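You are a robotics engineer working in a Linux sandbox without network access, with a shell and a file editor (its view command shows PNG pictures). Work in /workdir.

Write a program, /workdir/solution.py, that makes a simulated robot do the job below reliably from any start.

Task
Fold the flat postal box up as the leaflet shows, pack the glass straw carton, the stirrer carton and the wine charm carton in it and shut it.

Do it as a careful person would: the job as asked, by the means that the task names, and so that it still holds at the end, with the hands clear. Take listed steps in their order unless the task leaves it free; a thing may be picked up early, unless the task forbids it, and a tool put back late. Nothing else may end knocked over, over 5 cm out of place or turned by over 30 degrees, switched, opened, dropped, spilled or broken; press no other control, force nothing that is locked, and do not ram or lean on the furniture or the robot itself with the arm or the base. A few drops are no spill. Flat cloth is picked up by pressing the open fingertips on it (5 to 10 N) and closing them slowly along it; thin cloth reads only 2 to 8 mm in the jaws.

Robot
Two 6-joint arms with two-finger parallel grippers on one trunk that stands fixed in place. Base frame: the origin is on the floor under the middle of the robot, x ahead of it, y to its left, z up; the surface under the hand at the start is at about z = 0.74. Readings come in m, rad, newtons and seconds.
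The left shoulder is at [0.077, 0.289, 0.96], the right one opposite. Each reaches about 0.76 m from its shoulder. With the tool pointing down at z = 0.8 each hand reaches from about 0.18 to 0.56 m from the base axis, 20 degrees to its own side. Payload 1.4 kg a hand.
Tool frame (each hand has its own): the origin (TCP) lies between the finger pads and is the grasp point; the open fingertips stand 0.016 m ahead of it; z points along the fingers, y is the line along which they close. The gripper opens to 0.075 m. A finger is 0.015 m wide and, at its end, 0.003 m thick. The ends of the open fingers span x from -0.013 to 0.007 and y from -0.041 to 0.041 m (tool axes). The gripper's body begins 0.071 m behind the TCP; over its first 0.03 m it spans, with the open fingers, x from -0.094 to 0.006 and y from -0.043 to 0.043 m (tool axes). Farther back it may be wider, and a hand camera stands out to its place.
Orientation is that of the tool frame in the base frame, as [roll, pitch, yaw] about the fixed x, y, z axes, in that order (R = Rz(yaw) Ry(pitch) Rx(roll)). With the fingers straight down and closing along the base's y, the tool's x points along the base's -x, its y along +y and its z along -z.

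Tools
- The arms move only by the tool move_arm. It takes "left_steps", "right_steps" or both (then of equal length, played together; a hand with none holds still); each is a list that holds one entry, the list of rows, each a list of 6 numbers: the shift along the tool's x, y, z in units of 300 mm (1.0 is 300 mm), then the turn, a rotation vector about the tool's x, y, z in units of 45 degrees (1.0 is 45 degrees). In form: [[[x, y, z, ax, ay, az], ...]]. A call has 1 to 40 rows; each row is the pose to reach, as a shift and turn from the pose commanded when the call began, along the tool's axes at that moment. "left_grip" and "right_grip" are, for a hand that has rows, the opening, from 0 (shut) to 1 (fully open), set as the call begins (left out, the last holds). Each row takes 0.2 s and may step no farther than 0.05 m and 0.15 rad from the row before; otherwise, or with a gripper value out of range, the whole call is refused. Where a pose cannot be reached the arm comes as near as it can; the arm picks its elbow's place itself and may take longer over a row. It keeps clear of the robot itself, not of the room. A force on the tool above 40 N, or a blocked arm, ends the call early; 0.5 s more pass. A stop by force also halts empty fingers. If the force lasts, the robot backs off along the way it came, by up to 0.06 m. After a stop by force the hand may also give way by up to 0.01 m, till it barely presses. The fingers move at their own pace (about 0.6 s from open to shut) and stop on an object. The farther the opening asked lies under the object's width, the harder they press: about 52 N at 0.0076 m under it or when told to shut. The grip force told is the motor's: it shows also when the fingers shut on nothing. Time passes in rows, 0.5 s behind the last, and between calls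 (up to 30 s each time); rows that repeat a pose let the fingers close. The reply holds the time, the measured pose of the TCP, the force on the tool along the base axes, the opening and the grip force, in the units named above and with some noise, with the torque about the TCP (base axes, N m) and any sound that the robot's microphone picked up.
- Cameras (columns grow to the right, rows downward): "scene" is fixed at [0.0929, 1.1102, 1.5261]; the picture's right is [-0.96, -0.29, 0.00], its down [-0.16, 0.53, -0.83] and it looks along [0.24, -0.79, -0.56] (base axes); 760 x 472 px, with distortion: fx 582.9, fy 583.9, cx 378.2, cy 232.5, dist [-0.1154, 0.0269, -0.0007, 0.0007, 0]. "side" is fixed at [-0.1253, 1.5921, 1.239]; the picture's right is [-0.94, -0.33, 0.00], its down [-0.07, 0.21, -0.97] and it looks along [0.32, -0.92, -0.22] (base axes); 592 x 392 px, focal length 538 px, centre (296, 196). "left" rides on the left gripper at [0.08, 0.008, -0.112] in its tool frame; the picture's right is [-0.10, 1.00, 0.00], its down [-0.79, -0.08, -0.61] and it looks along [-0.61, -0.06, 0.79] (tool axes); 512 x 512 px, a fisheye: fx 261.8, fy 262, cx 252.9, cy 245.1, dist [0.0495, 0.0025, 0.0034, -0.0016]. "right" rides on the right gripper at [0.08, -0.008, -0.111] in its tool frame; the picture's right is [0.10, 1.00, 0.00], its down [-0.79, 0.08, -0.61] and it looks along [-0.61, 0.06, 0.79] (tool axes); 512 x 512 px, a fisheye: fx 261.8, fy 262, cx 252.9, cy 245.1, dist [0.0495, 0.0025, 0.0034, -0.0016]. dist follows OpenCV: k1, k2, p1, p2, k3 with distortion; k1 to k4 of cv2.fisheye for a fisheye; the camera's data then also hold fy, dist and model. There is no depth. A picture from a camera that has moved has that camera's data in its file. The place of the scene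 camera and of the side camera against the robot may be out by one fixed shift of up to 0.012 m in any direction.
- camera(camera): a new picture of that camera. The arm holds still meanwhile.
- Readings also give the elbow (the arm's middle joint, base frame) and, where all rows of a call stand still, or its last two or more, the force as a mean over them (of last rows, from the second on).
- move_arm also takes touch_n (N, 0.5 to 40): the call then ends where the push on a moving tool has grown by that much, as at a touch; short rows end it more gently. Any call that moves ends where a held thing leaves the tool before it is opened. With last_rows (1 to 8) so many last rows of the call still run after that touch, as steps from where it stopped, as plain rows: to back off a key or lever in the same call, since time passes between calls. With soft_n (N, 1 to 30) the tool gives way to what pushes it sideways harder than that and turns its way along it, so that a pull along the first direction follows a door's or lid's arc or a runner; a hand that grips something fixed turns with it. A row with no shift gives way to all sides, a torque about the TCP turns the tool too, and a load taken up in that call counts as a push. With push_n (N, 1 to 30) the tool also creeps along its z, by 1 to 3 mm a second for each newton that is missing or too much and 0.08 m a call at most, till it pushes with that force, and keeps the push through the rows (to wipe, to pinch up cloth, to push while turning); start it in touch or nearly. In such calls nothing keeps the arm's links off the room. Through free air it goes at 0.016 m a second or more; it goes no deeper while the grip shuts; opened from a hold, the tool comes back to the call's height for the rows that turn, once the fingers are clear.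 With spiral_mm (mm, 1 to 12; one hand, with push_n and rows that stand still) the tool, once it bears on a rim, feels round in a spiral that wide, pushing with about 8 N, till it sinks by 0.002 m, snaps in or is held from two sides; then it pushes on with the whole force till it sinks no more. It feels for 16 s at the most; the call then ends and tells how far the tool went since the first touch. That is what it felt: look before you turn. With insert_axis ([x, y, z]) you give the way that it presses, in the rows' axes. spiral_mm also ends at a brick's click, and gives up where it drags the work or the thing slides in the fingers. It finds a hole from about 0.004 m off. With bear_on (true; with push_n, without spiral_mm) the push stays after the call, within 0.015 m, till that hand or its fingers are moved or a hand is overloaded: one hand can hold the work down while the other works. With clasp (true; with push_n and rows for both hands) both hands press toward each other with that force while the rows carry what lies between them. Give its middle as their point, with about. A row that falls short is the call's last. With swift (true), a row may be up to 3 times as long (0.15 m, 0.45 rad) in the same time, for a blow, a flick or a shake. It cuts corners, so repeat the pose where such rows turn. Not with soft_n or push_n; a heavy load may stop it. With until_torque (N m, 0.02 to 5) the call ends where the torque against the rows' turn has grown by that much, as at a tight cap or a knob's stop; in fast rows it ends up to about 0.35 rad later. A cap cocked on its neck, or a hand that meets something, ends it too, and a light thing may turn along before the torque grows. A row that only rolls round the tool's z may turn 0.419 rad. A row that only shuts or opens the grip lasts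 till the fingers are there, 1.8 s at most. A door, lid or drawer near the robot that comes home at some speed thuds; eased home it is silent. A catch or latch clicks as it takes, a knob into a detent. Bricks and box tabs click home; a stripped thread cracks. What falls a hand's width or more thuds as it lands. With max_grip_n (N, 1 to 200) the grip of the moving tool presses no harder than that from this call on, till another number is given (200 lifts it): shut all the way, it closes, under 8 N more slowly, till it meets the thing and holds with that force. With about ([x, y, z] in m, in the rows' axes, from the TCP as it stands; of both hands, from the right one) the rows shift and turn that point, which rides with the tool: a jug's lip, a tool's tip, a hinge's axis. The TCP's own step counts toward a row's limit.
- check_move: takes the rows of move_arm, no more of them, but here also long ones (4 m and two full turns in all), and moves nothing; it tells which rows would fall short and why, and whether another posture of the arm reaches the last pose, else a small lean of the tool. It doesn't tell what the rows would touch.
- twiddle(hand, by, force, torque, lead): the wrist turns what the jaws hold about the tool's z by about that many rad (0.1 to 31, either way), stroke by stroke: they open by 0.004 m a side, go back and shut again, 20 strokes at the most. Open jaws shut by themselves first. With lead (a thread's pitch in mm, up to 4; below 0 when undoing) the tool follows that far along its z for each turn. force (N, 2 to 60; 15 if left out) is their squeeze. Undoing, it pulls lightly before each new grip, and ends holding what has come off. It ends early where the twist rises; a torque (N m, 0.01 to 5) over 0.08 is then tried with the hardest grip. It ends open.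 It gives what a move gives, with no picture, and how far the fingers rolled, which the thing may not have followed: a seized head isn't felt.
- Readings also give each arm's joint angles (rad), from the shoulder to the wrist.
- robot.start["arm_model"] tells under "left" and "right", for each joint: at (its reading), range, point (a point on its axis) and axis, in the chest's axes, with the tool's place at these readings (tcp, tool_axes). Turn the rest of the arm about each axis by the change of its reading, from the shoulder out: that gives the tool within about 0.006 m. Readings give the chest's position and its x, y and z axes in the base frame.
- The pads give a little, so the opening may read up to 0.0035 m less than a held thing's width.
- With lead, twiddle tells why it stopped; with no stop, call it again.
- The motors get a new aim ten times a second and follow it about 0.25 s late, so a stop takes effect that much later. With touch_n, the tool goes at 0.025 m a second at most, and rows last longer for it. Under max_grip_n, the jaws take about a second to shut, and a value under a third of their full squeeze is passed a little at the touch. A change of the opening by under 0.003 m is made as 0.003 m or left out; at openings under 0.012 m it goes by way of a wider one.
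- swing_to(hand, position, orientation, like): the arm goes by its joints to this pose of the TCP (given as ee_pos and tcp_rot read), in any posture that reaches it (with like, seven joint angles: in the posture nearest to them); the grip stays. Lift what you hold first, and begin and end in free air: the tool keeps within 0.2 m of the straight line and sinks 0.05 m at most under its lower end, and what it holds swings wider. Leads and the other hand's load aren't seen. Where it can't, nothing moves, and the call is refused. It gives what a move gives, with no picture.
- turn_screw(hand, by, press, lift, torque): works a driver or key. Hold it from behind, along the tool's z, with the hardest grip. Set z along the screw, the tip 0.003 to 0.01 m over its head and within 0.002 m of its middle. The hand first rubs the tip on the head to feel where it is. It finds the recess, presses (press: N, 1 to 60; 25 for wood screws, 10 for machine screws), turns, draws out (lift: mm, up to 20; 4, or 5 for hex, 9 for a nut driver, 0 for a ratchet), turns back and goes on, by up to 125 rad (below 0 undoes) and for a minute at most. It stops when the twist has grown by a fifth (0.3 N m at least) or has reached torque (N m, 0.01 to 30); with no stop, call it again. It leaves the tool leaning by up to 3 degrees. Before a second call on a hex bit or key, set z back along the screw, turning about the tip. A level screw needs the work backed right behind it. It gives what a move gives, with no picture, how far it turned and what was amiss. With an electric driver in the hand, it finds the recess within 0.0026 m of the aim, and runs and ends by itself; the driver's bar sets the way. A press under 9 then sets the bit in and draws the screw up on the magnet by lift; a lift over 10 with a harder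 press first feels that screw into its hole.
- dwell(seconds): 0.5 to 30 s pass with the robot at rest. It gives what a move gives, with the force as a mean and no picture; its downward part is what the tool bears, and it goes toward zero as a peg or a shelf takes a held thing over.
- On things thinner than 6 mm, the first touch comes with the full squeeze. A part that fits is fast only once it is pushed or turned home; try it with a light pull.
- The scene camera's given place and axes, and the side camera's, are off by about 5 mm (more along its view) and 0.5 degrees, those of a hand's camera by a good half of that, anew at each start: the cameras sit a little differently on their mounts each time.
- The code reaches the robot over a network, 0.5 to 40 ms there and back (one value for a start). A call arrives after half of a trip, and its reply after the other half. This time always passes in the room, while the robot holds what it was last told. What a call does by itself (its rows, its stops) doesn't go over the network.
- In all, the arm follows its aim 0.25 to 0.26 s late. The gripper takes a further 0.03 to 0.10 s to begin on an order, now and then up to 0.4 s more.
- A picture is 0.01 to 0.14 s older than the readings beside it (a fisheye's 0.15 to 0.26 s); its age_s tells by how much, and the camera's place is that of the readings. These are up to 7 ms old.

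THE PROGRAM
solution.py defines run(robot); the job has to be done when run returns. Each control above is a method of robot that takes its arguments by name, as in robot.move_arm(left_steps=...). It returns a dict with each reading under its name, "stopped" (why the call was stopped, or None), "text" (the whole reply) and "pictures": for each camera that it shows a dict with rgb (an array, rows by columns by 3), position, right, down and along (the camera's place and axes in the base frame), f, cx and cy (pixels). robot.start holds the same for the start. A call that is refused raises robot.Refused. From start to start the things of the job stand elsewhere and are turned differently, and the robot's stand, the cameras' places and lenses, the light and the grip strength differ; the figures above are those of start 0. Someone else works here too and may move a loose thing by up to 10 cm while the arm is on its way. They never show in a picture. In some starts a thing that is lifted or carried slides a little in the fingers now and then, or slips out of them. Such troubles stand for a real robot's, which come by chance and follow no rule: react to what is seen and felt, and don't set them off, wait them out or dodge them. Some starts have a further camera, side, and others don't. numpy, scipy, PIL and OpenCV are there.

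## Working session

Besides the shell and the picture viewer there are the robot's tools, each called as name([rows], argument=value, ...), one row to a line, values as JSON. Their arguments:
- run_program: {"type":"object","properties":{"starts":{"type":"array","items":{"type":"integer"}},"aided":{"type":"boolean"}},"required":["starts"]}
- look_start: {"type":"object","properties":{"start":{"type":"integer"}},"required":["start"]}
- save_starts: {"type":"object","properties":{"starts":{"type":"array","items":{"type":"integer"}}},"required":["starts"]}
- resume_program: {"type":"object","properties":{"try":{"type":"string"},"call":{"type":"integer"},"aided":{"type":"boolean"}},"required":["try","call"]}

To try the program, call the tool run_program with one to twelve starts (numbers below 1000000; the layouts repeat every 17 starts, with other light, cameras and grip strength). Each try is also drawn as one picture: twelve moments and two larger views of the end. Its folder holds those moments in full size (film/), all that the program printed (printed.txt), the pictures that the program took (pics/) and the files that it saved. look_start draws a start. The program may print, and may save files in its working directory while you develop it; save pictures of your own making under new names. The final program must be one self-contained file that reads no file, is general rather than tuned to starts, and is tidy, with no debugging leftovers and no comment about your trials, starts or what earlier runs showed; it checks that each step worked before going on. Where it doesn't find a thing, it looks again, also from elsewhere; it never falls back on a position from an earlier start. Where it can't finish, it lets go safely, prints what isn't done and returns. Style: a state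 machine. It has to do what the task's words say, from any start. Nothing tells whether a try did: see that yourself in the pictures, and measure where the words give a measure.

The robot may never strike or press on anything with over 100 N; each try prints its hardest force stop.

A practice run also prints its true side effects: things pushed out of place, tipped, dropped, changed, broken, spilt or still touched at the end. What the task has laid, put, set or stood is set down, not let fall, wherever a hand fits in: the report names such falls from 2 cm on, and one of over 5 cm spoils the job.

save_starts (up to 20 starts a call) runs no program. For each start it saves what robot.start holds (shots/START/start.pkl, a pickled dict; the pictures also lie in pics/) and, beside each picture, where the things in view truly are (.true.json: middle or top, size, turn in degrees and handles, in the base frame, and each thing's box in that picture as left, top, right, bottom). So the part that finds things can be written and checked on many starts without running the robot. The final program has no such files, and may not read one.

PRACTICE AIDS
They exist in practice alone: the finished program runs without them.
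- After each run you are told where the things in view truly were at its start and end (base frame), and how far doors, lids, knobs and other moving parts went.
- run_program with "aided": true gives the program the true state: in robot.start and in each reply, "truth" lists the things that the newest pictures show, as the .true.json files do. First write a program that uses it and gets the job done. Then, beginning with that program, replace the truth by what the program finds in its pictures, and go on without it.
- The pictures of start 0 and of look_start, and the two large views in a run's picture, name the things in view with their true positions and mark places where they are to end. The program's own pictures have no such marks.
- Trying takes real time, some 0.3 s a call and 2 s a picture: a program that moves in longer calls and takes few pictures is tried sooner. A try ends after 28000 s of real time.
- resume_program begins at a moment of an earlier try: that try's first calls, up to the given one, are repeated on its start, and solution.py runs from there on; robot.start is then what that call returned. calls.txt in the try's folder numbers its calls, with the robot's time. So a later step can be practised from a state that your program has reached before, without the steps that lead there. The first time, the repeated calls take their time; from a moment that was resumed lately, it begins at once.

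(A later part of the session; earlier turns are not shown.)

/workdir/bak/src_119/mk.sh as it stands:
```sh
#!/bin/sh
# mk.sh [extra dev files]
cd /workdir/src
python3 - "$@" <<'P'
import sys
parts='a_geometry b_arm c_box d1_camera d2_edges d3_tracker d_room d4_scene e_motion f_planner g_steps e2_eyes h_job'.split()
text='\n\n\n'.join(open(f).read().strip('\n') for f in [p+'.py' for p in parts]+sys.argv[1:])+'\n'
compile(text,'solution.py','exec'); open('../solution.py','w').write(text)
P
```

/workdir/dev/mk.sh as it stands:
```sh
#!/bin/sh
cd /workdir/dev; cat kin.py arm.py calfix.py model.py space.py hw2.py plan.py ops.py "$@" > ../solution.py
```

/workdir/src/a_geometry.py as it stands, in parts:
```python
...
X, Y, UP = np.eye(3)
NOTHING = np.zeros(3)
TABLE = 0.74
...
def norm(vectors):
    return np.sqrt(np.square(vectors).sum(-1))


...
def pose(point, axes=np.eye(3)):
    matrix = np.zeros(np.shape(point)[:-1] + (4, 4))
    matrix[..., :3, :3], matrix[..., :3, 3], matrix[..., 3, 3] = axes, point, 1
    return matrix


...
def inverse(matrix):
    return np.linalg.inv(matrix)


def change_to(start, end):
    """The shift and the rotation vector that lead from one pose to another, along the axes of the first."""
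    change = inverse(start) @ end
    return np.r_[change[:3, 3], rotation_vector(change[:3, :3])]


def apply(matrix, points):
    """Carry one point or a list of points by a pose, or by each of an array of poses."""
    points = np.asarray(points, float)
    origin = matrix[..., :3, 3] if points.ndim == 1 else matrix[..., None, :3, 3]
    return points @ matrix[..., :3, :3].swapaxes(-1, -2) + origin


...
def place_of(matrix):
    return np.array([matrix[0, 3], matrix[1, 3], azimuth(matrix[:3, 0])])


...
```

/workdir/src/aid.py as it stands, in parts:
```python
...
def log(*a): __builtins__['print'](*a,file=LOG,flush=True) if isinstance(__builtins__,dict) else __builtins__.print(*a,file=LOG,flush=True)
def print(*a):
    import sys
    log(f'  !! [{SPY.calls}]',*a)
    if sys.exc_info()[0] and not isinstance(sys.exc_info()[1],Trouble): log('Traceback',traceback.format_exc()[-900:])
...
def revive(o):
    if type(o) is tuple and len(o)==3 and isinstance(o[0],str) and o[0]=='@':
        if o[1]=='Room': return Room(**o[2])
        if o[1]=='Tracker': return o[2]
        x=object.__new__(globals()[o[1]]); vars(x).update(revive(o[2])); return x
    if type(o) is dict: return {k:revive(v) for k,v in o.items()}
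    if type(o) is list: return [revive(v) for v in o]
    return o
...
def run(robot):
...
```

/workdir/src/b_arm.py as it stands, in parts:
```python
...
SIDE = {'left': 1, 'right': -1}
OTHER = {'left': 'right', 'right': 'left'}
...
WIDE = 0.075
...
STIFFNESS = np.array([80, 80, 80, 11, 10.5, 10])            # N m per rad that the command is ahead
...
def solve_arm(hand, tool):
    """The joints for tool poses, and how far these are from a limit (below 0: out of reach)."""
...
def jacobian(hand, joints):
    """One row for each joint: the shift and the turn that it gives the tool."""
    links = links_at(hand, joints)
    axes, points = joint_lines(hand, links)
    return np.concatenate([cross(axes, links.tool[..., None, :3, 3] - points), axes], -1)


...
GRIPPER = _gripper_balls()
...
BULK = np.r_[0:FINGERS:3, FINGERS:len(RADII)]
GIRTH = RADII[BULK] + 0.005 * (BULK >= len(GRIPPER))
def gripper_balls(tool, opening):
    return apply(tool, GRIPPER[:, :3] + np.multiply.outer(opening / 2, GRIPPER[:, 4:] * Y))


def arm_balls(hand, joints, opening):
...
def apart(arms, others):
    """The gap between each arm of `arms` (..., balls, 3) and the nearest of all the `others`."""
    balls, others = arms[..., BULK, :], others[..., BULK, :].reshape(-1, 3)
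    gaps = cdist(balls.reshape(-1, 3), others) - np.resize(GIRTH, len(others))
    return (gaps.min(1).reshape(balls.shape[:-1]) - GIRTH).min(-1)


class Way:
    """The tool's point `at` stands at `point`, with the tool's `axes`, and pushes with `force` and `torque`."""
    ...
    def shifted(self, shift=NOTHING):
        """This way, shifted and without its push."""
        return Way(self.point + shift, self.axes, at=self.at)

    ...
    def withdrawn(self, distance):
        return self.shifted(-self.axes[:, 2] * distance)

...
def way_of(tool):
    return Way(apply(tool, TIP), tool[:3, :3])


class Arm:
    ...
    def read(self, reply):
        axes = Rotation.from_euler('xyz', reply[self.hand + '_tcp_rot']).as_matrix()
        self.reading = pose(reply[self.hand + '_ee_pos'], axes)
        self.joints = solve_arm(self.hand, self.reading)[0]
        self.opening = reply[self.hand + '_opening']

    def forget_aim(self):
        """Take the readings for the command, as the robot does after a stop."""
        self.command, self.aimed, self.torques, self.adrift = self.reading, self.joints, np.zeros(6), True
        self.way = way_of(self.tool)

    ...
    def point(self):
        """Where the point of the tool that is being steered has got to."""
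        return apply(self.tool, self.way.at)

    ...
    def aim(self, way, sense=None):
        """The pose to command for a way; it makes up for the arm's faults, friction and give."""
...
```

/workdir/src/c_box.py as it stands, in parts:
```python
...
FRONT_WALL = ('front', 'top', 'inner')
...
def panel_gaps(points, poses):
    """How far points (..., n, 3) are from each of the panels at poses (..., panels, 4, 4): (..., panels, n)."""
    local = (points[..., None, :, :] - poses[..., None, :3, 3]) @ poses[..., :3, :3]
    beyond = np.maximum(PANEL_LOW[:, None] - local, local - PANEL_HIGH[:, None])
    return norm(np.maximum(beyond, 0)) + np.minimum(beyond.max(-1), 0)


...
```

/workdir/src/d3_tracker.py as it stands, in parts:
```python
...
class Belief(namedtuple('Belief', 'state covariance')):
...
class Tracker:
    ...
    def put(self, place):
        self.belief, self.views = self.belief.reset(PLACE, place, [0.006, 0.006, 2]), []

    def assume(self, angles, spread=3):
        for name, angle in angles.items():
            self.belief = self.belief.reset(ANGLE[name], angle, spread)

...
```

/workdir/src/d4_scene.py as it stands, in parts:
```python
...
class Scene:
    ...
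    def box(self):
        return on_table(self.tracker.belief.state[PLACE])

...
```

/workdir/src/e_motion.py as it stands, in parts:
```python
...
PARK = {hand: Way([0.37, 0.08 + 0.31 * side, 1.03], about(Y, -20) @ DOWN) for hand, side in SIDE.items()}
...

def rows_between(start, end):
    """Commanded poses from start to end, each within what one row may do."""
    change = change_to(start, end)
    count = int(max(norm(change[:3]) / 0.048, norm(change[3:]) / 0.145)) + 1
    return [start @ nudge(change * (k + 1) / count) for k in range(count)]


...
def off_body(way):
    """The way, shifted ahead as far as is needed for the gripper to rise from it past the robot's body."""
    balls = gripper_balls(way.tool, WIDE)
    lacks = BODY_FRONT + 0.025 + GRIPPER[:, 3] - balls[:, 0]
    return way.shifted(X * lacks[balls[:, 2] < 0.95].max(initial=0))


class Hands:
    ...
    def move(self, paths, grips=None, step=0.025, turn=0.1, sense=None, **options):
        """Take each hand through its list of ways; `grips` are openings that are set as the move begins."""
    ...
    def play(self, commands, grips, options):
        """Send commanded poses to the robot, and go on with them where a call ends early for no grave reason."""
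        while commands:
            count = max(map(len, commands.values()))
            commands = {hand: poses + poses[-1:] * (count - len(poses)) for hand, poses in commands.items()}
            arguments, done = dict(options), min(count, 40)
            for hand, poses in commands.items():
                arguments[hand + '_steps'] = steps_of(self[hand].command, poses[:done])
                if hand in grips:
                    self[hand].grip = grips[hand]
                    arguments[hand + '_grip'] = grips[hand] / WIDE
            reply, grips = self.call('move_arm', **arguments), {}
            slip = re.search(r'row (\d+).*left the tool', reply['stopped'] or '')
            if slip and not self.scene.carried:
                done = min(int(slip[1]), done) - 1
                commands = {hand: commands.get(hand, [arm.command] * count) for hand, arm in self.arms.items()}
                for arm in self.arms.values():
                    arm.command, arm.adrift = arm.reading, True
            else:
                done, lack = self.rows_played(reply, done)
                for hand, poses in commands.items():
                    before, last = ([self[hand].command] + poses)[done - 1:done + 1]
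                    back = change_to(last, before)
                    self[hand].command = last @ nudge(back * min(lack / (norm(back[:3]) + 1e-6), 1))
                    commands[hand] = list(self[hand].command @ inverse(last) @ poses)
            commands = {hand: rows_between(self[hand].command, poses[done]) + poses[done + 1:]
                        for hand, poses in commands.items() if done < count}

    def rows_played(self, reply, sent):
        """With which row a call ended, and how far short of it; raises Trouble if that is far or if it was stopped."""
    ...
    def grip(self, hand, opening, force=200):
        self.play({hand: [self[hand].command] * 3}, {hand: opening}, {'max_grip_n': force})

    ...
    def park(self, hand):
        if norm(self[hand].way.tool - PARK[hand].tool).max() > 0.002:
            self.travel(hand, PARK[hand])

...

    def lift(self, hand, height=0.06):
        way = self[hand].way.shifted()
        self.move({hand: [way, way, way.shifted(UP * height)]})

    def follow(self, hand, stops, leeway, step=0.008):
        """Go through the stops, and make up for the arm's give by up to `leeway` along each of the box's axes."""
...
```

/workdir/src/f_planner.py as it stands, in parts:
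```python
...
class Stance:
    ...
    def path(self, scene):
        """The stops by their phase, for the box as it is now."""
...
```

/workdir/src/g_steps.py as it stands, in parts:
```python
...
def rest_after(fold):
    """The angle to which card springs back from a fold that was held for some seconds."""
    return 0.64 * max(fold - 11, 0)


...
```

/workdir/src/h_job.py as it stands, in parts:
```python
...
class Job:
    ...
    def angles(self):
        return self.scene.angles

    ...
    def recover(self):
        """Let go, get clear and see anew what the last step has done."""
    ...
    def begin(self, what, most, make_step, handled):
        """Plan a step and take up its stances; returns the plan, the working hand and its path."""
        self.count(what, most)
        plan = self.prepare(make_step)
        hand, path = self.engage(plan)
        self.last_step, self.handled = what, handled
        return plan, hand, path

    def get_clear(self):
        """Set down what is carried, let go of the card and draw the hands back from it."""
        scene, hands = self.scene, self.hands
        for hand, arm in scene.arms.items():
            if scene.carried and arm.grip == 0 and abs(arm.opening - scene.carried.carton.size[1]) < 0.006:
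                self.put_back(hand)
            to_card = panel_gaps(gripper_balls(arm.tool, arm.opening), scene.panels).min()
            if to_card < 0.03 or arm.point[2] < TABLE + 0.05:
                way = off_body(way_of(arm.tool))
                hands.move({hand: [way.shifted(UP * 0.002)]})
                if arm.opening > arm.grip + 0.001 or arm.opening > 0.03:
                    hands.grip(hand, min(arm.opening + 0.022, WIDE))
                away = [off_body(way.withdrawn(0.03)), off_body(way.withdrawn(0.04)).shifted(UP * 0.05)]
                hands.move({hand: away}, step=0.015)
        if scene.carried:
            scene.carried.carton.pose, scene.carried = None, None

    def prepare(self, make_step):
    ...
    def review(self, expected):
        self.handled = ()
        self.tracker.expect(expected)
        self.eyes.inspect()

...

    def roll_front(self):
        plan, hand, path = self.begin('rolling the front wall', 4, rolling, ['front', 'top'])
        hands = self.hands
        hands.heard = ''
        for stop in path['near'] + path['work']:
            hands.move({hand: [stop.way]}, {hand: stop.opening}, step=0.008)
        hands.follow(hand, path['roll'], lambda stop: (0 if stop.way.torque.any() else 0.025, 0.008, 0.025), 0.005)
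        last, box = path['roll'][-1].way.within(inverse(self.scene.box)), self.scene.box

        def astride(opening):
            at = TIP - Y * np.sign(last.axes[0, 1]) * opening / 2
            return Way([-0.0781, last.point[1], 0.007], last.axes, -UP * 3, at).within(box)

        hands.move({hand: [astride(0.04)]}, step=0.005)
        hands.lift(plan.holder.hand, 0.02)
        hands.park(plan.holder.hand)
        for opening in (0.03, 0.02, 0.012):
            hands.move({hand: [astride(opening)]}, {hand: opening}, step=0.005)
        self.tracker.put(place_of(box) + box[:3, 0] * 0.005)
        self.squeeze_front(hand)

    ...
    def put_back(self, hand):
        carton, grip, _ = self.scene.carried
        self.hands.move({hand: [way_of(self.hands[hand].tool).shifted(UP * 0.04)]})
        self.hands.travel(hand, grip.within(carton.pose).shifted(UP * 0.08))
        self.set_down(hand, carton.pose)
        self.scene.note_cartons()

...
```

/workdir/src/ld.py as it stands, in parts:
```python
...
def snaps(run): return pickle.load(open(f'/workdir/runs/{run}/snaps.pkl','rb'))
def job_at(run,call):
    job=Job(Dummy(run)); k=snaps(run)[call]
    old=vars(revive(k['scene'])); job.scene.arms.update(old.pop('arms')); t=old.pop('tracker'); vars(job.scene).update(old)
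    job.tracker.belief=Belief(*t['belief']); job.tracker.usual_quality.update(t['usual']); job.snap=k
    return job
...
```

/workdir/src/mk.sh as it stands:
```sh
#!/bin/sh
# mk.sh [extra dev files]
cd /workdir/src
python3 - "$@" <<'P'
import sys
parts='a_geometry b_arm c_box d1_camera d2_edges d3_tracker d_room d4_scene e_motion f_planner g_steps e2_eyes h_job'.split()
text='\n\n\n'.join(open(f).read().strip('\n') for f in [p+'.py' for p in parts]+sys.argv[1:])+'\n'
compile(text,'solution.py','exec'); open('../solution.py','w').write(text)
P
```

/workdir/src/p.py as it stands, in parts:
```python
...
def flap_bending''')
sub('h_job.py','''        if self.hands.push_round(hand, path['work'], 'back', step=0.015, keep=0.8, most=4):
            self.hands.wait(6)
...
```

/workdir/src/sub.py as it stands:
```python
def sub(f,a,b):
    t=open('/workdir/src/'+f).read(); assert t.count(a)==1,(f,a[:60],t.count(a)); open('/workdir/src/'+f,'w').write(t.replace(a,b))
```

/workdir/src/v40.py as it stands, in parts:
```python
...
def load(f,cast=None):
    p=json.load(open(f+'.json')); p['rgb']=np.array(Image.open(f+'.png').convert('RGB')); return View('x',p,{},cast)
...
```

View /workdir/runs/126_start413/film/11_1009s.png

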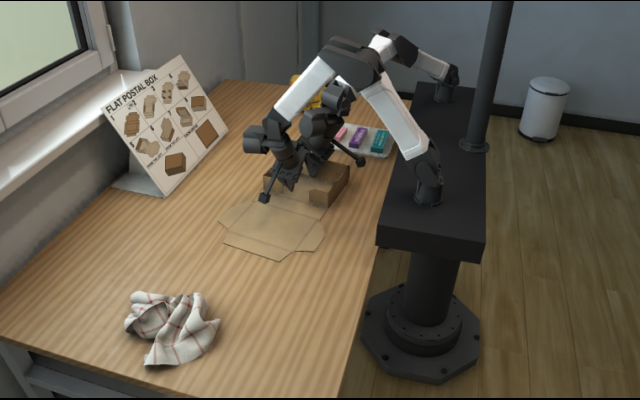

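```bash
cd /workdir/src; cat > t45.py <<'E'
exec(open('/workdir/src/ld.py').read())
import re
seen=set()
for d in sorted(glob.glob('/workdir/runs/1[12]*')):
    if not os.path.exists(d+'/rec.pkl') or int(d.split('/')[-1][:3])<115: continue
    R=pickle.load(open(d+'/rec.pkl','rb'))
    for i,k in enumerate(R):
        for h in SIDE:
            w=k['ways'][h]; p=apply(inverse(k['box']),w['point'])
            if abs(p[0]+0.0781)<1e-4 and abs(p[2]-0.007)<1e-4 and norm(k['ways'][OTHER[h]]['force'])>5 and d not in seen:
                seen.add(d)
                T={g:pose(k['r'][g+'_ee_pos'],Rotation.from_euler('xyz',k['r'][g+'_tcp_rot']).as_matrix()) for g in SIDE}
                o=OTHER[h]; Rb=k['box'][:3,:3]
                def balls(g,shift):
                    t=T[g].copy(); t[:3,3]+=Rb@shift; return arm_balls(g,solve_arm(g,t)[0],0.02)
                def ap(so,sh=NOTHING): return apart(balls(o,so),balls(h,sh))*1e3
                D=cdist(balls(o,NOTHING)[BULK],balls(h,NOTHING)[BULK])-GIRTH[:,None]-GIRTH; a,b=np.unravel_index(D.argmin(),D.shape)
                def route(frm,to):
                    return None
                # least gap in the following calls
                least=[]
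                for kk in R[i:i+5]:
                    TT={g:pose(kk['r'][g+'_ee_pos'],Rotation.from_euler('xyz',kk['r'][g+'_tcp_rot']).as_matrix()) for g in SIDE}
                    least.append(apart(*[arm_balls(g,solve_arm(g,TT[g])[0],0.02) for g in SIDE])*1e3)
                print(d.split('/')[-1][-12:],h[0],'%.0f'%place_of(k['box'])[2],'balls',BULK[a]-len(GRIPPER),BULK[b]-len(GRIPPER),'ap %.0f | hold up6 %.0f x20up20 %.0f x60up60 %.0f| work up40 %.0f up85 %.0f'%(ap(NOTHING),ap(UP*0.006),ap((X+UP)*0.02),ap((X+UP)*0.06),ap(UP*0.006,UP*0.04),ap(UP*0.006,UP*0.085)),np.round(least))
E
python3 t45.py; grep -n "other arm" ../runs/1[12]*/log.txt | grep -v 126_start413 | cut -c1-170 | head
```

```text
115_start35 r 81 balls -14 0 ap 36 | hold up6 32 x20up20 39 x60up60 66| work up40 44 up85 56 [ 36.  26. 186. 190. 194.]
115_start36 r 94 balls -12 -12 ap 38 | hold up6 38 x20up20 47 x60up60 70| work up40 39 up85 55 [ 38.  31. 209. 200. 205.]
115_start37 r 118 balls -14 -9 ap 32 | hold up6 32 x20up20 51 x60up60 83| work up40 39 up85 51 [ 32.  28. 172. 133. 134.]
115_start38 r 94 balls -1 -1 ap 49 | hold up6 50 x20up20 72 x60up60 101| work up40 49 up85 65 [ 49.  49.  50. 236. 242.]
115_start39 r 82 balls -14 0 ap 32 | hold up6 27 x20up20 34 x60up60 60| work up40 45 up85 48 [ 32.  23. 194. 200. 205.]
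115_start40 r 105 balls -14 -12 ap 43 | hold up6 43 x20up20 63 x60up60 87| work up40 47 up85 62 [ 43.  40. 192. 199. 204.]
115_start42 r 92 balls -14 -9 ap 41 | hold up6 42 x20up20 51 x60up60 76| work up40 40 up85 55 [ 41.  42.  39. 207. 195.]
115_start58 r 94 balls -1 -1 ap 41 | hold up6 42 x20up20 63 x60up60 92| work up40 44 up85 62 [ 41.  45. 224. 229. 234.]
117_start43 r 82 balls -14 -9 ap 43 | hold up6 38 x20up20 45 x60up60 70| work up40 44 up85 57 [ 43.  33. 183. 186. 191.]
117_start44 r 106 balls -12 -12 ap 42 | hold up6 42 x20up20 60 x60up60 86| work up40 43 up85 55 [ 42.  44. 219. 226. 231.]
117_start45 r 93 balls -13 0 ap 48 | hold up6 45 x20up20 55 x60up60 86| work up40 53 up85 62 [ 48.  51.  41. 218. 216.]
117_start46 r 94 balls -1 -1 ap 35 | hold up6 36 x20up20 58 x60up60 81| work up40 33 up85 52 [ 35.  39. 212. 219. 223.]
118_start47 r 94 balls -1 -1 ap 33 | hold up6 34 x20up20 56 x60up60 92| work up40 35 up85 56 [ 33.  38. 227. 232. 238.]
118_start48 r 106 balls -14 -9 ap 33 | hold up6 34 x20up20 54 x60up60 79| work up40 39 up85 51 [ 33.  33. 162. 170. 176.]
118_start49 r 105 balls -12 -12 ap 48 | hold up6 47 x20up20 57 x60up60 87| work up40 50 up85 59 [ 48.  43. 256. 212. 214.]
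118_start50 r 105 balls -14 -9 ap 29 | hold up6 29 x20up20 49 x60up60 69| work up40 32 up85 51 [ 29.  29.  29. 144. 147.]
118_start51 r 82 balls -14 0 ap 34 | hold up6 30 x20up20 37 x60up60 65| work up40 43 up85 56 [ 34.  40.  27. 188. 191.]
118_start52 r 81 balls -14 0 ap 40 | hold up6 35 x20up20 43 x60up60 69| work up40 46 up85 58 [ 40.  30. 187. 193. 196.]
118_start53 r 93 balls -13 -9 ap 37 | hold up6 37 x20up20 46 x60up60 68| work up40 39 up85 57 [ 37.  34. 206. 199. 203.]
118_start54 l -134 balls 0 2 ap 41 | hold up6 39 x20up20 52 x60up60 82| work up40 55 up85 48 [ 41.  33. 485. 441. 445.]
119_start55 r 92 balls -12 -12 ap 44 | hold up6 41 x20up20 49 x60up60 76| work up40 46 up85 59 [ 44.  35. 215. 199. 203.]
119_start56 r 81 balls -14 0 ap 31 | hold up6 27 x20up20 33 x60up60 59| work up40 42 up85 47 [ 31.  22. 220. 197. 197.]
119_start57 r 107 balls -14 -12 ap 44 | hold up6 44 x20up20 64 x60up60 90| work up40 48 up85 63 [ 44.  44. 199. 205. 210.]
119_start59 r 81 balls -14 -9 ap 44 | hold up6 43 x20up20 49 x60up60 73| work up40 44 up85 59 [ 44.  36. 253. 185. 186.]
119_start67 r 70 balls -1 -14 ap 23 | hold up6 22 x20up20 39 x60up60 78| work up40 34 up85 57 [ 23.  23. 170. 176. 180.]
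119_start84 r 106 balls -14 -9 ap 27 | hold up6 28 x20up20 46 x60up60 66| work up40 30 up85 48 [ 27.  28.  26. 134. 135.]
119_start88 r 118 balls -14 -9 ap 34 | hold up6 34 x20up20 54 x60up60 85| work up40 40 up85 53 [ 34.  36.  34. 160. 131.]
124_start84 r 119 balls -1 -2 ap 35 | hold up6 36 x20up20 59 x60up60 92| work up40 26 up85 32 [ 35.  33. 234. 218. 222.]
125_start329 r 104 balls -14 -9 ap 41 | hold up6 41 x20up20 60 x60up60 84| work up40 44 up85 60 [ 41.  41. 193. 200. 205.]
125_start330 r 93 balls -1 -1 ap 39 | hold up6 40 x20up20 62 x60up60 89| work up40 41 up85 60 [ 39.  43. 220. 226. 229.]
125_start339 r 70 balls -1 -14 ap 22 | hold up6 22 x20up20 40 x60up60 76| work up40 30 up85 58 [ 22.  24.  25. 169. 179.]
125_start343 r 106 balls -14 -9 ap 35 | hold up6 35 x20up20 54 x60up60 77| work up40 43 up85 57 [ 35.  35.  35.  34. 150.]
125_start350 r 94 balls -12 -12 ap 43 | hold up6 43 x20up20 52 x60up60 77| work up40 44 up85 58 [ 43.  39. 207. 209. 211.]
125_start360 r 118 balls -14 -9 ap 34 | hold up6 34 x20up20 53 x60up60 85| work up40 41 up85 54 [ 34.  32. 171. 130. 131.]
125_start364 r 92 balls -1 -1 ap 38 | hold up6 39 x20up20 61 x60up60 88| work up40 40 up85 61 [ 38.  43. 217. 227. 232.]
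125_start71 l -148 balls -8 -14 ap 44 | hold up6 43 x20up20 61 x60up60 96| work up40 47 up85 45 [ 44.  40. 350. 428. 429.]
126_start408 r 93 balls -1 -1 ap 40 | hold up6 41 x20up20 64 x60up60 97| work up40 42 up85 62 [ 40.  45. 222. 228. 234.]
126_start409 r 83 balls -14 0 ap 40 | hold up6 35 x20up20 42 x60up60 68| work up40 45 up85 58 [ 40.  29. 187. 191. 196.]
126_start410 r 93 balls -12 -12 ap 38 | hold up6 38 x20up20 45 x60up60 70| work up40 39 up85 53 [ 38.  38.  30. 205. 198.]
126_start412 r 93 balls -1 -1 ap 48 | hold up6 49 x20up20 72 x60up60 100| work up40 49 up85 68 [ 48.  51. 232. 237. 241.]
126_start413 r 81 balls -14 0 ap 29 | hold up6 25 x20up20 31 x60up60 57| work up40 43 up85 44 [29. 24. 15. 15. 15.]
126_start414 r 105 balls -14 -12 ap 41 | hold up6 41 x20up20 61 x60up60 86| work up40 45 up85 61 [ 41.  41. 195. 204. 208.]
126_start415 r 93 balls -1 -1 ap 40 | hold up6 42 x20up20 62 x60up60 87| work up40 41 up85 57 [ 40.  41.  44. 219. 228.]
../runs/110_start19/log.txt:40:   [514] right hand out of reac: row 4 (row 4: the arm would meet the other arm; short by 0.016 m and 0.035 rad)
../runs/110_start19/log.txt:41:   [515] right hand out of reac: row 1 (row 1: the arm would meet the other arm; short by 0.015 m and 0.035 rad)
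../runs/110_start19/log.txt:42:   [516] right hand out of reac: row 1 (row 1: the arm would meet the other arm; short by 0.014 m and 0.035 rad)
../runs/110_start19/log.txt:43:   [517] right hand out of reac: row 1 (row 1: the arm would meet the other arm; short by 0.014 m and 0.035 rad)
../runs/110_start19/log.txt:44:   [518] right hand out of reac: row 1 (row 1: the arm would meet the other arm; short by 0.014 m and 0.035 rad)
../runs/110_start19/log.txt:45:   [524] right hand out of reac: row 7 (row 7: the arm would meet the other arm; short by 0.009 m and 0.017 rad)
../runs/110_start19/log.txt:46:   [525] right hand out of reac: row 1 (row 1: the arm would meet the other arm; short by 0.015 m and 0.035 rad)
../runs/110_start32/log.txt:44:   [558] right hand out of reac: row 4 (row 4: the arm would meet the other arm; short by 0.01 m and 0.017 rad)
../runs/110_start34/log.txt:43:   [552] right hand out of reac: row 3 (row 3: the arm would meet the other arm; short by 0.008 m and 0.017 rad)
../runs/110_start34/log.txt:44:   [553] right hand out of reac: row 1 (row 1: the arm would meet the other arm; short by 0.013 m and 0.035 rad)
```

```bash
cd /workdir/src; sed -n '544,549p' ../runs/126_start411/calls.txt | cut -c1-400; grep -h "blocked" ../runs/1[012]*/log.txt | grep -v '!!' | cut -c1-120 | wc -l;  grep "blocked" ../runs/1[012]*/log.txt | grep -v '!!' | cut -c1-150; cat > t46.py <<'E'
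exec(open('/workdir/src/ld.py').read())
R=pickle.load(open('/workdir/runs/126_start411/rec.pkl','rb'))
for k in R:
    if k['call'] in (521,544,545,546,547,548,549):
        r=k['r']; h='right'; w=Way(**k['ways'][h]); T=pose(r[h+'_ee_pos'],Rotation.from_euler('xyz',r[h+'_tcp_rot']).as_matrix()); J=solve_arm(h,T)[0]
        jac=jacobian(h,J); give=jac@w.wrench/STIFFNESS
        print(k['call'],r[h+'_ee_pos'],r[h+'_contact_force'],'give',give,norm(give@jac[:,:3]),norm(give@jac[:,3:]),'| left',r['left_contact_force'],r['left_grasp_force'],r['left_opening'])
E
python3 t46.py
```

```text
544 1021.5 s move_arm
545 1022.7 s move_arm
546 1023.9 s move_arm
547 1025.3 s move_arm
548 1026.9 s move_arm
549 1027.7 s move_arm
6
../runs/107_start3/log.txt:   [121] stopped: stopped in row 2 (right hand): the arm was blocked (hand on something outside); the commanded pose is now
../runs/107_start6/log.txt:   [180] stopped: stopped in row 3 (right hand): the arm was blocked (hand on something outside); the commanded pose is now
../runs/110_start24/log.txt:   [315] stopped: stopped in row 3 (left hand): the arm was blocked (hand on something outside); the commanded pose is now
../runs/115_start40/log.txt:   [279] stopped: stopped in row 1 (left hand): the arm was blocked (hand on something outside); the commanded pose is now
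../runs/119_start88/log.txt:   [562] stopped: stopped in row 8 (right hand): the arm was blocked; the commanded pose is now the measured one
../runs/126_start411/log.txt:   [548] stopped: stopped in row 3 (right hand): the arm was blocked (hand on something outside); the commanded pose is n
521 [0.309, 0.1862, 0.7642] [0.2, 0.9, 18.2] give [ 0.     0.099  0.059  0.135 -0.034  0.025] 0.11098322226317352 0.29925499286840046 | left [4.4, 0.9, 1.7] 0.0 0.0749
544 [0.3094, 0.1859, 0.7641] [-0.8, -2.8, 19.2] give [ 0.     0.099  0.059  0.134 -0.035  0.025] 0.11083243883104607 0.2987252892473732 | left [1.7, 3.8, 10.5] 4.6 0.0464
545 [0.3173, 0.192, 0.7725] [0.8, 1.8, -0.4] give [ 0.     0.101  0.061  0.146 -0.038  0.027] 0.11619221972510331 0.314033696379106 | left [-1.2, 0.7, 0.5] 2.9 0.0421
546 [0.3091, 0.184, 0.7624] [3.2, 5.5, 17.3] give [ 0.     0.099  0.059  0.137 -0.035  0.025] 0.1113187703109882 0.3007030928553845 | left [5.0, 5.1, 7.6] 2.8 0.0421
547 [0.3183, 0.1913, 0.7719] [1.8, 2.9, 1.0] give [ 0.     0.101  0.061  0.151 -0.039  0.028] 0.11767814550708705 0.3187209462030674 | left [0.3, -0.7, -0.6] 2.6 0.0394
548 [0.3198, 0.1946, 0.7734] [1.2, 1.4, 1.0] give [ 0.     0.102  0.062  0.154 -0.039  0.028] 0.1196024697297962 0.32370002526668623 | left [0.8, 0.4, -0.4] 2.4 0.0398
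549 [0.3183, 0.1922, 0.772] [0.6, -0.2, 1.1] give [0. 0. 0. 0. 0. 0.] 0.0 0.0 | left [-0.9, -0.3, -3.7] 3.7 0.0398
```

```bash
cd /workdir/src; rm -rf ../bak/src_126; mkdir -p ../bak/src_126; cp [a-h]*_*.py d_room.py aid.py ../bak/src_126/; cat > /tmp/e1.py <<'E'
from sub import sub
sub('e_motion.py','''def rows_between(start, end):
    """Commanded poses from start to end, each within what one row may do."""
    change = change_to(start, end)
    count = int(max(norm(change[:3]) / 0.048, norm(change[3:]) / 0.145)) + 1
''','''def rows_between(start, end, least=1):
    """At least so many commanded poses from start to end, each within what one row may do."""
    change = change_to(start, end)
    count = max(int(max(norm(change[:3]) / 0.048, norm(change[3:]) / 0.145)) + 1, least)
''')
sub('e_motion.py','''        """Send commanded poses to the robot, and go on with them where a call ends early for no grave reason."""
        while commands:
''','''        """Send commanded poses to the robot, and go on with them where a call ends early for no grave reason.

        Card that slips between the jaws is such a reason. Both arms go slack then, and take up their push anew.
        """
        slips = 0
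        while commands:
''')
sub('e_motion.py','''            if slip and not self.scene.carried:
                done = min(int(slip[1]), done) - 1
''','''            if slip and slips < 6 and not self.scene.carried:
                done, ramp, slips = min(int(slip[1]), done) - 1, 6, slips + 1
''')
sub('e_motion.py','''                done, lack = self.rows_played(reply, done)
''','''                (done, lack), ramp = self.rows_played(reply, done), 1
''')
sub('e_motion.py','''rows_between(self[hand].command, poses[done]) + poses[done + 1:]''','''rows_between(self[hand].command, poses[done], ramp) + poses[done + 1:]''')
sub('h_job.py','''        """Set down what is carried, let go of the card and draw the hands back from it."""
        scene, hands = self.scene, self.hands
        for hand, arm in scene.arms.items():
            if scene.carried and arm.grip == 0 and abs(arm.opening - scene.carried.carton.size[1]) < 0.006:
                self.put_back(hand)
            to_card = panel_gaps(gripper_balls(arm.tool, arm.opening), scene.panels).min()
            if to_card < 0.03 or arm.point[2] < TABLE + 0.05:
                way = off_body(way_of(arm.tool))
                hands.move({hand: [way.shifted(UP * 0.002)]})
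                if arm.opening > arm.grip + 0.001 or arm.opening > 0.03:
                    hands.grip(hand, min(arm.opening + 0.022, WIDE))
                away = [off_body(way.withdrawn(0.03)), off_body(way.withdrawn(0.04)).shifted(UP * 0.05)]
                hands.move({hand: away}, step=0.015)
        if scene.carried:
            scene.carried.carton.pose, scene.carried = None, None
''','''        """Take both hands off the work. Where one of them does not get away, the other one makes room for it."""
        for hand in SIDE:
            try:
                self.draw_back(hand)
            except Trouble:
                self.draw_back(OTHER[hand])
                self.hands.park(OTHER[hand])
                self.draw_back(hand)
        if self.scene.carried:
            self.scene.carried.carton.pose, self.scene.carried = None, None

    def draw_back(self, hand):
        """Set down what the hand carries, let go of the card and draw back from it."""
        scene, hands, arm = self.scene, self.hands, self.hands[hand]
        if scene.carried and arm.grip == 0 and abs(arm.opening - scene.carried.carton.size[1]) < 0.006:
            self.put_back(hand)
        to_card = panel_gaps(gripper_balls(arm.tool, arm.opening), scene.panels).min()
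        if to_card < 0.03 or arm.point[2] < TABLE + 0.05:
            way = off_body(way_of(arm.tool))
            hands.move({hand: [way.shifted(UP * 0.002)]})
            if arm.opening > arm.grip + 0.001 or arm.opening > 0.03:
                hands.grip(hand, min(arm.opening + 0.022, WIDE))
            away = [off_body(way.withdrawn(0.03)), off_body(way.withdrawn(0.04)).shifted(UP * 0.05)]
            hands.move({hand: away}, step=0.015)
''')
sub('h_job.py','''    def roll_front(self):
        plan, hand, path = self.begin('rolling the front wall', 4, rolling, ['front', 'top'])
        hands = self.hands
        hands.heard = ''
        for stop in path['near'] + path['work']:
            hands.move({hand: [stop.way]}, {hand: stop.opening}, step=0.008)
        hands.follow(hand, path['roll'], lambda stop: (0 if stop.way.torque.any() else 0.025, 0.008, 0.025), 0.005)
''','''    def creasing(self, stops):
        """The stops, one by one; meanwhile it is noted how the front wall would stand if it were let go."""
        for stop in stops:
            yield stop
            self.tracker.assume({name: max(self.angles[name], rest_after(stop.angles[name])) for name in FRONT_WALL})

    def roll_front(self):
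        plan, hand, path = self.begin('rolling the front wall', 4, rolling, ['front', 'top'])
        hands = self.hands
        hands.heard = ''
        for stop in self.creasing(path['near'] + path['work']):
            hands.move({hand: [stop.way]}, {hand: stop.opening}, step=0.008)
        hands.follow(hand, self.creasing(path['roll']),
                     lambda stop: (0 if stop.way.torque.any() else 0.025, 0.008, 0.025), 0.005)
''')
sub('h_job.py','''        hands.lift(plan.holder.hand, 0.02)
''','''        hands.lift(plan.holder.hand, 0.007)
''')
E
PYTHONPATH=. python3 /tmp/e1.py; grep -n "rows_between" *.py | grep -v "^[tv][0-9]" | cut -c1-140
cat > t47.py <<'E'
exec(open('/workdir/src/ld.py').read())
# route of the holder from astride, for all runs
seen=set()
for d in sorted(glob.glob('/workdir/runs/1[12]*')):
    name=d.split('/')[-1]
    if not os.path.exists(d+'/rec.pkl') or int(name[:3])<117 or name[:3]=='124': continue
    R=pickle.load(open(d+'/rec.pkl','rb')); S=snaps(name)
    for i,k in enumerate(R):
        for h in SIDE:
            w=k['ways'][h]; p=apply(inverse(k['box']),w['point'])
            if abs(p[0]+0.0781)<1e-4 and abs(p[2]-0.007)<1e-4 and norm(k['ways'][OTHER[h]]['force'])>5 and d not in seen:
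                seen.add(d); o=OTHER[h]
                job=job_at(name,max(c for c in S if c<=k['call'])); job.tracker.put(place_of(k['box'])); job.tracker.assume(dict(front=50,top=50,inner=26))
                A=job.scene.arms
                for g in SIDE: A[g].read(k['r']); A[g].command=A[g].aim(Way(**k['ways'][g]))
                A[o].command=A[o].aim(A[o].way.shifted(UP*0.007))
                t=time.time()
                try: ways=job.hands.route(o,PARK[o],0)
                except Trouble as e: print(name,e); continue
                J=solve_arm(o,np.array([w.tool for w in [A[o].way]+ways]))[0]; Bl=arm_balls(o,J,0)
                g=apart(Bl,A[h].balls)*1e3; P=apply(inverse(k['box']),np.array([w.point for w in ways[:3]]))*1e3
                print(name,'%.1fs'%(time.time()-t),np.round(g[:6]),'min %.0f'%g.min(),np.round(P).tolist())
E
python3 t47.py
```

```text
e_motion.py:7:def rows_between(start, end, least=1):
e_motion.py:60:                    poses += rows_between(poses[-1], arm.aim(way, sense))
e_motion.py:93:            commands = {hand: rows_between(self[hand].command, poses[done], ramp) + poses[done + 1:]
117_start43 0.0s [21. 21. 27. 36. 47. 60.] min 21 [[67.0, -11.0, 22.0], [79.0, -22.0, 37.0], [91.0, -32.0, 52.0]]
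117_start44 0.0s [38. 33. 34. 41. 53. 69.] min 33 [[66.0, -11.0, 25.0], [78.0, -20.0, 43.0], [90.0, -28.0, 62.0]]
117_start45 0.0s [32. 30. 34. 43. 58. 76.] min 30 [[70.0, -9.0, 28.0], [86.0, -16.0, 49.0], [102.0, -21.0, 72.0]]
117_start46 0.0s [40. 50. 49. 51. 56. 64.] min 40 [[65.0, -10.0, 22.0], [75.0, -19.0, 36.0], [86.0, -27.0, 51.0]]
118_start47 0.0s [39. 53. 52. 55. 61. 69.] min 39 [[65.0, -10.0, 22.0], [76.0, -18.0, 36.0], [87.0, -26.0, 52.0]]
118_start48 0.0s [33. 32. 35. 42. 54. 67.] min 32 [[64.0, -11.0, 25.0], [74.0, -20.0, 44.0], [83.0, -28.0, 63.0]]
118_start49 0.0s [33. 29. 31. 39. 50. 61.] min 29 [[64.0, -12.0, 23.0], [74.0, -22.0, 38.0], [85.0, -32.0, 55.0]]
118_start50 0.1s [30. 33. 36. 41. 48. 56.] min 30 [[63.0, -8.0, 15.0], [71.0, -15.0, 23.0], [80.0, -22.0, 31.0]]
118_start51 0.0s [20. 19. 23. 32. 44. 59.] min 19 [[67.0, -11.0, 22.0], [79.0, -22.0, 37.0], [91.0, -31.0, 53.0]]
118_start52 0.0s [22. 21. 26. 34. 45. 60.] min 21 [[71.0, -3.0, 26.0], [86.0, -6.0, 45.0], [101.0, -6.0, 65.0]]
118_start53 0.0s [23. 22. 28. 42. 58. 76.] min 22 [[71.0, -9.0, 28.0], [86.0, -16.0, 50.0], [102.0, -21.0, 72.0]]
118_start54 0.1s [41. 37. 37. 39. 43. 46.] min 37 [[58.0, 25.0, 24.0], [63.0, 24.0, 40.0], [68.0, 24.0, 55.0]]
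119_start55 0.0s [27. 25. 31. 44. 59. 78.] min 25 [[70.0, -11.0, 27.0], [86.0, -21.0, 47.0], [102.0, -28.0, 69.0]]
119_start56 0.0s [14. 18. 22. 28. 34. 41.] min 14 [[62.0, -6.0, 11.0], [69.0, -13.0, 15.0], [76.0, -19.0, 18.0]]
119_start57 0.0s [40. 37. 39. 46. 57. 69.] min 37 [[65.0, -10.0, 25.0], [75.0, -19.0, 42.0], [85.0, -26.0, 61.0]]
119_start59 0.0s [24. 22. 26. 34. 46. 61.] min 22 [[71.0, -3.0, 26.0], [86.0, -5.0, 45.0], [101.0, -6.0, 65.0]]
119_start67 0.0s [28. 37. 42. 45. 52. 61.] min 28 [[69.0, -8.0, 24.0], [82.0, -15.0, 40.0], [96.0, -20.0, 58.0]]
119_start84 0.1s [29. 32. 35. 40. 47. 55.] min 29 [[63.0, -8.0, 15.0], [71.0, -15.0, 22.0], [80.0, -22.0, 30.0]]
119_start88 0.0s [32. 36. 33. 32. 31. 33.] min 31 [[57.0, -5.0, 19.0], [59.0, -10.0, 30.0], [61.0, -14.0, 41.0]]
125_start329 0.0s [39. 36. 39. 48. 60. 74.] min 36 [[66.0, -10.0, 26.0], [78.0, -18.0, 46.0], [89.0, -25.0, 66.0]]
125_start330 0.0s [41. 50. 49. 52. 57. 66.] min 41 [[65.0, -10.0, 22.0], [75.0, -18.0, 36.0], [86.0, -26.0, 52.0]]
125_start339 0.0s [29. 38. 41. 44. 51. 61.] min 29 [[69.0, -8.0, 24.0], [82.0, -14.0, 40.0], [95.0, -19.0, 58.0]]
125_start343 0.1s [33. 30. 28. 27. 29. 32.] min 27 [[59.0, -5.0, 20.0], [62.0, -9.0, 32.0], [65.0, -13.0, 45.0]]
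125_start350 0.0s [28. 25. 30. 41. 55. 71.] min 25 [[70.0, -7.0, 28.0], [85.0, -13.0, 48.0], [100.0, -16.0, 69.0]]
125_start360 0.0s [34. 35. 32. 31. 31. 33.] min 31 [[57.0, -5.0, 19.0], [59.0, -10.0, 30.0], [61.0, -14.0, 41.0]]
125_start364 0.0s [41. 48. 48. 51. 58. 67.] min 41 [[65.0, -10.0, 22.0], [76.0, -18.0, 36.0], [87.0, -25.0, 52.0]]
125_start71 0.0s [35. 32. 38. 45. 58. 69.] min 32 [[29.0, -0.0, 33.0], [30.0, 0.0, 58.0], [25.0, 28.0, 73.0]]
126_start408 0.0s [41. 55. 54. 56. 61. 69.] min 41 [[65.0, -10.0, 22.0], [75.0, -18.0, 36.0], [86.0, -26.0, 52.0]]
126_start409 0.0s [20. 20. 25. 34. 46. 58.] min 20 [[66.0, -11.0, 21.0], [77.0, -22.0, 35.0], [89.0, -32.0, 49.0]]
126_start410 0.1s [24. 27. 33. 40. 50. 60.] min 24 [[65.0, -6.0, 17.0], [76.0, -11.0, 26.0], [87.0, -16.0, 35.0]]
126_start412 0.0s [41. 56. 55. 58. 64. 73.] min 41 [[65.0, -10.0, 22.0], [76.0, -18.0, 36.0], [87.0, -25.0, 52.0]]
126_start413 0.0s [14. 18. 23. 30. 37. 44.] min 14 [[62.0, -7.0, 11.0], [70.0, -13.0, 15.0], [77.0, -19.0, 19.0]]
126_start414 0.0s [39. 36. 39. 48. 60. 74.] min 36 [[66.0, -10.0, 26.0], [78.0, -18.0, 46.0], [90.0, -24.0, 67.0]]
126_start415 0.0s [41. 50. 49. 51. 56. 65.] min 41 [[65.0, -9.0, 22.0], [76.0, -18.0, 37.0], [87.0, -25.0, 52.0]]cp: warning: source file 'd_room.py' specified more than once
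```

```bash
cd /workdir/src; cat > /tmp/e1.py <<'E'
from sub import sub
sub('e_motion.py','''    def lift(self, hand, height=0.06):
        way = self[hand].way.shifted()
        self.move({hand: [way, way, way.shifted(UP * height)]})''','''    def lift(self, hand, height=0.06, aside=NOTHING):
        way = self[hand].way.shifted()
        self.move({hand: [way, way, way.shifted(UP * height + aside)]})''')
sub('h_job.py','''        hands.lift(plan.holder.hand, 0.007)
''','''        hands.lift(plan.holder.hand, 0.01, box[:3, 0] * 0.013)
''')
E
PYTHONPATH=. python3 /tmp/e1.py; sed -i 's/A\[o\].way.shifted(UP\*0.007)/A[o].way.shifted(UP*0.01+k["box"][:3,0]*0.013)/' t47.py; python3 t47.py | cut -c1-70
cat > /tmp/res.py <<'E'
RESUME=[('126_start411',467),('126_start413',499)]
UNTIL='fold_wings'
E
./mk.sh truth.py aid.py /tmp/res.py
```

```text
117_start43 0.0s [29. 28. 32. 41. 54. 67.] min 28 [[83.0, -3.0, 29.0],
117_start44 0.0s [47. 43. 44. 51. 62. 77.] min 43 [[79.0, -10.0, 28.0]
117_start45 0.0s [41. 40. 44. 53. 66. 83.] min 40 [[83.0, -8.0, 31.0],
117_start46 0.0s [52. 59. 58. 61. 66. 74.] min 52 [[77.0, -10.0, 24.0]
118_start47 0.0s [51. 62. 62. 65. 71. 79.] min 51 [[78.0, -9.0, 25.0],
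118_start48 0.0s [43. 41. 43. 50. 61. 74.] min 41 [[77.0, -10.0, 28.0]
118_start49 0.0s [43. 40. 43. 52. 61. 73.] min 40 [[78.0, -12.0, 26.0]
118_start50 0.0s [39. 34. 33. 36. 42. 51.] min 33 [[74.0, -12.0, 23.0]
118_start51 0.0s [28. 27. 31. 40. 53. 66.] min 27 [[82.0, -3.0, 29.0],
118_start52 0.0s [31. 31. 36. 44. 54. 68.] min 31 [[83.0, -3.0, 29.0],
118_start53 0.0s [33. 32. 39. 52. 66. 83.] min 32 [[83.0, -8.0, 31.0],
118_start54 0.4s [50. 41. 39. 38. 41. 41.] min 38 [[67.0, 24.0, 36.0],
119_start55 0.0s [36. 35. 41. 53. 67. 85.] min 35 [[83.0, -10.0, 30.0]
119_start56 0.0s [23. 23. 27. 35. 46. 59.] min 23 [[81.0, -0.0, 28.0],
119_start57 0.0s [49. 46. 50. 58. 69. 81.] min 46 [[78.0, -10.0, 29.0]
119_start59 0.0s [32. 31. 36. 44. 55. 68.] min 31 [[83.0, -2.0, 29.0],
119_start67 0.0s [37. 49. 51. 56. 64. 74.] min 37 [[82.0, -8.0, 28.0],
119_start84 0.0s [38. 33. 32. 33. 38. 44.] min 32 [[73.0, -11.0, 21.0]
119_start88 0.0s [45. 42. 37. 32. 30. 30.] min 30 [[68.0, -1.0, 23.0],
125_start329 0.0s [47. 46. 49. 57. 68. 80.] min 46 [[78.0, -9.0, 29.0]
125_start330 0.0s [54. 59. 59. 62. 68. 76.] min 54 [[77.0, -9.0, 25.0]
125_start339 0.0s [38. 50. 51. 55. 63. 74.] min 38 [[82.0, -8.0, 28.0]
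125_start343 0.0s [42. 39. 40. 45. 52. 61.] min 39 [[75.0, -11.0, 24.0
125_start350 0.0s [37. 36. 40. 50. 64. 79.] min 36 [[82.0, -6.0, 30.0]
125_start360 0.0s [47. 41. 36. 32. 30. 31.] min 30 [[68.0, -1.0, 23.0]
125_start364 0.0s [54. 58. 58. 62. 68. 77.] min 54 [[78.0, -9.0, 25.0]
125_start71 0.0s [47. 42. 50. 58. 64. 80.] min 42 [[36.0, 25.0, 27.0],
126_start408 0.0s [54. 64. 64. 66. 71. 79.] min 54 [[77.0, -9.0, 25.0]
126_start409 0.0s [28. 28. 34. 45. 58. 73.] min 28 [[83.0, -4.0, 30.0]
126_start410 0.0s [33. 30. 34. 46. 62. 81.] min 30 [[82.0, -8.0, 31.0]
126_start412 0.0s [54. 65. 66. 69. 75. 82.] min 54 [[77.0, -9.0, 25.0]
126_start413 0.0s [23. 23. 28. 37. 50. 62.] min 23 [[82.0, -2.0, 28.0]
126_start414 0.0s [48. 46. 49. 57. 68. 81.] min 46 [[79.0, -9.0, 29.0]
126_start415 0.0s [54. 59. 59. 61. 67. 75.] min 54 [[78.0, -9.0, 25.0]
```

```bash
cd /workdir/src; cat > /tmp/res.py <<'E'
RESUME=[('126_start411',467),('126_start413',499)]
UNTIL='fold_wings'
def experiment(job):
    start=job.hands.robot.start
    name,k=min(((n,k) for n,_ in RESUME for k in pickle.load(open(f'/workdir/runs/{n}/rec.pkl','rb')) if k['call'] in (544,548)),key=lambda p:abs(p[1]['time']-start['time']))
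    S=pickle.load(open(f'/workdir/runs/{name}/snaps.pkl','rb'))[dict(RESUME)[name]]
    old=vars(revive(S['scene'])); job.scene.arms.update(old.pop('arms')); t=old.pop('tracker'); vars(job.scene).update(old)
    job.tracker.belief=Belief(*t['belief']); job.eyes.casts=S['casts']
    log('mid',name,k['call']); SPY.calls=k['call']
    job.tracker.put(place_of(k['box'])); job.tracker.assume(dict(front=50,top=50,inner=22))
    for h,a in job.scene.arms.items():
        a.read(start); a.forget_aim(); a.grip=0.04 if a.opening>0.02 else 0
    job.handled=['front','top']; job.stage=job.fold_front; job.survey=job.recover
    job.recover.__func__; job.get_clear(); job.stage=job.fold_front
    angles = {**job.angles, 'top': job.angles['top'] + job.angles['inner']}
    job.review({n:angles[n] for n in ('front','top')})
    job.survey=job.fold_front; job.run()
E
./mk.sh truth.py aid.py /tmp/res.py
```

```text
(no output)
```

resume_program(try="126_start411", call=548, aided=true)

```text
start 411: the program ran to its end; ended at 1183 s after 100 calls; force stops 1, the hardest at 40 N; side effects: none; picture: runs/127_start411/film.png
truly, at the start (base frame, m): flat postal box middle [0.467, 0.347, 0.741], turned -101.0 degrees; glass straw carton middle [0.428, 0.005, 0.753], turned 50.0 degrees; flat postal box inside top [0.468, 0.347, 0.743], turned -101.0 degrees; stirrer carton middle [0.483, -0.046, 0.753], turned 47.0 degrees; wine charm carton middle [0.536, -0.096, 0.754], turned 44.0 degrees; flat postal box right front ear middle [0.342, 0.241, 0.741], turned to -0.0 degrees (shut 90.0, open 0.0); flat postal box wall top middle [0.336, 0.372, 0.741], turned to -0.0 degrees (shut 90.0, open 0.0); flat postal box inner wall middle [0.307, 0.378,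 0.741], turned to 0.0 degrees (shut 90.0, open 0.0); flat postal box front wall middle [0.365, 0.367, 0.741], turned to -0.0 degrees (shut 90.0, open 0.0); flat postal box right side middle [0.443, 0.221, 0.741], turned to 0.0 degrees (shut 90.0, open 0.0); flat postal box right back ear middle [0.544, 0.203, 0.741], turned to 0.0 degrees (shut 90.0, open 0.0); flat postal box left front ear middle [0.39, 0.492, 0.741], turned to -0.0 degrees (shut 90.0, open 0.0); flat postal box back wall middle [0.568, 0.328, 0.741], turned to -0.0 degrees (shut 90.0, open 0.0); flat postal box left side middle [0.49, 0.473, 0.741], turned to 0.0 degrees (shut 90.0, open 0.0); yellow t-shirt middle [0.629, -0.328, 0.772], its own corners (two of the hem, then the upper outer ends) [[0.625, -0.249, 0.741], [0.633, -0.321, 0.741], [0.531, -0.377, 0.741], [0.706, -0.273, 0.741]], the middle of its top edge [0.607, -0.412, 0.745], 20% lying open; flat postal box right lid wing middle [0.646, 0.194, 0.741], turned to 0.0 degrees (shut 90.0, open 0.0)
truly, at the end (base frame, m): flat postal box middle [0.415, 0.208, 0.742], turned 6.0 degrees; glass straw carton middle [0.428, 0.005, 0.753], turned 50.0 degrees; flat postal box inside top [0.415, 0.21, 0.743], turned 6.0 degrees; stirrer carton middle [0.483, -0.046, 0.753], turned 47.0 degrees; wine charm carton middle [0.536, -0.096, 0.754], turned 44.0 degrees; flat postal box left front ear middle [0.351, 0.128, 0.768], turned to 89.6 degrees (shut 90.0, open 0.0); flat postal box wall top middle [0.423, 0.135, 0.795], turned to 87.5 degrees (shut 90.0, open 0.0); flat postal box front wall middle [0.423, 0.132, 0.768], turned to 89.5 degrees (shut 90.0, open 0.0); flat postal box inner wall middle [0.422, 0.139, 0.769], turned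 to 91.7 degrees (shut 90.0, open 0.0); flat postal box left side middle [0.314, 0.198, 0.768], turned to 90.0 degrees (shut 90.0, open 0.0); flat postal box right front ear middle [0.494, 0.142, 0.768], turned to 89.6 degrees (shut 90.0, open 0.0); flat postal box left back ear middle [0.336, 0.272, 0.768], turned to 94.1 degrees (shut 90.0, open 0.0); flat postal box right side middle [0.516, 0.218, 0.768], turned to 90.0 degrees (shut 90.0, open 0.0); white order tray middle [0.483, -0.046, 0.746], turned 47.0 degrees; flat postal box right back ear middle [0.48, 0.286, 0.768], turned to 94.8 degrees (shut 90.0, open 0.0); flat postal box back wall middle [0.405, 0.311, 0.742], turned to -0.0 degrees (shut 90.0, open 0.0)
truly, parts that move: flat postal box right front ear turns from 90 (shut) to 0 (open) degrees: -0 at the start, -70.1 to 161.1 on the way, 89.6 at the end; flat postal box wall top turns from 90 (shut) to 0 (open) degrees: -0 at the start, -0.2 to 98.4 on the way, 87.5 at the end; flat postal box inner wall turns from 90 (shut) to 0 (open) degrees: 0 at the start, 0 to 109 on the way, 91.7 at the end; flat postal box front wall turns from 90 (shut) to 0 (open) degrees: -0 at the start, -2.4 to 90.8 on the way, 89.5 at the end; flat postal box right side turns from 90 (shut) to 0 (open) degrees: 0 at the start, 0 to 158.7 on the way, 90 at the end; flat postal box right back ear turns from 90 (shut) to 0 (open) degrees: 0 at the start, -70.1 to 161.3 on the way, 94.8 at the end; flat postal box left front ear turns from 90 (shut) to 0 (open) degrees: -0 at the start, -51.4 to 161.1 on the way, 89.6 at the end; flat postal box back wall turns from 90 (shut) to 0 (open) degrees: -0 at the start, -1.7 to 4.3 on the way, -0 at the end
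```

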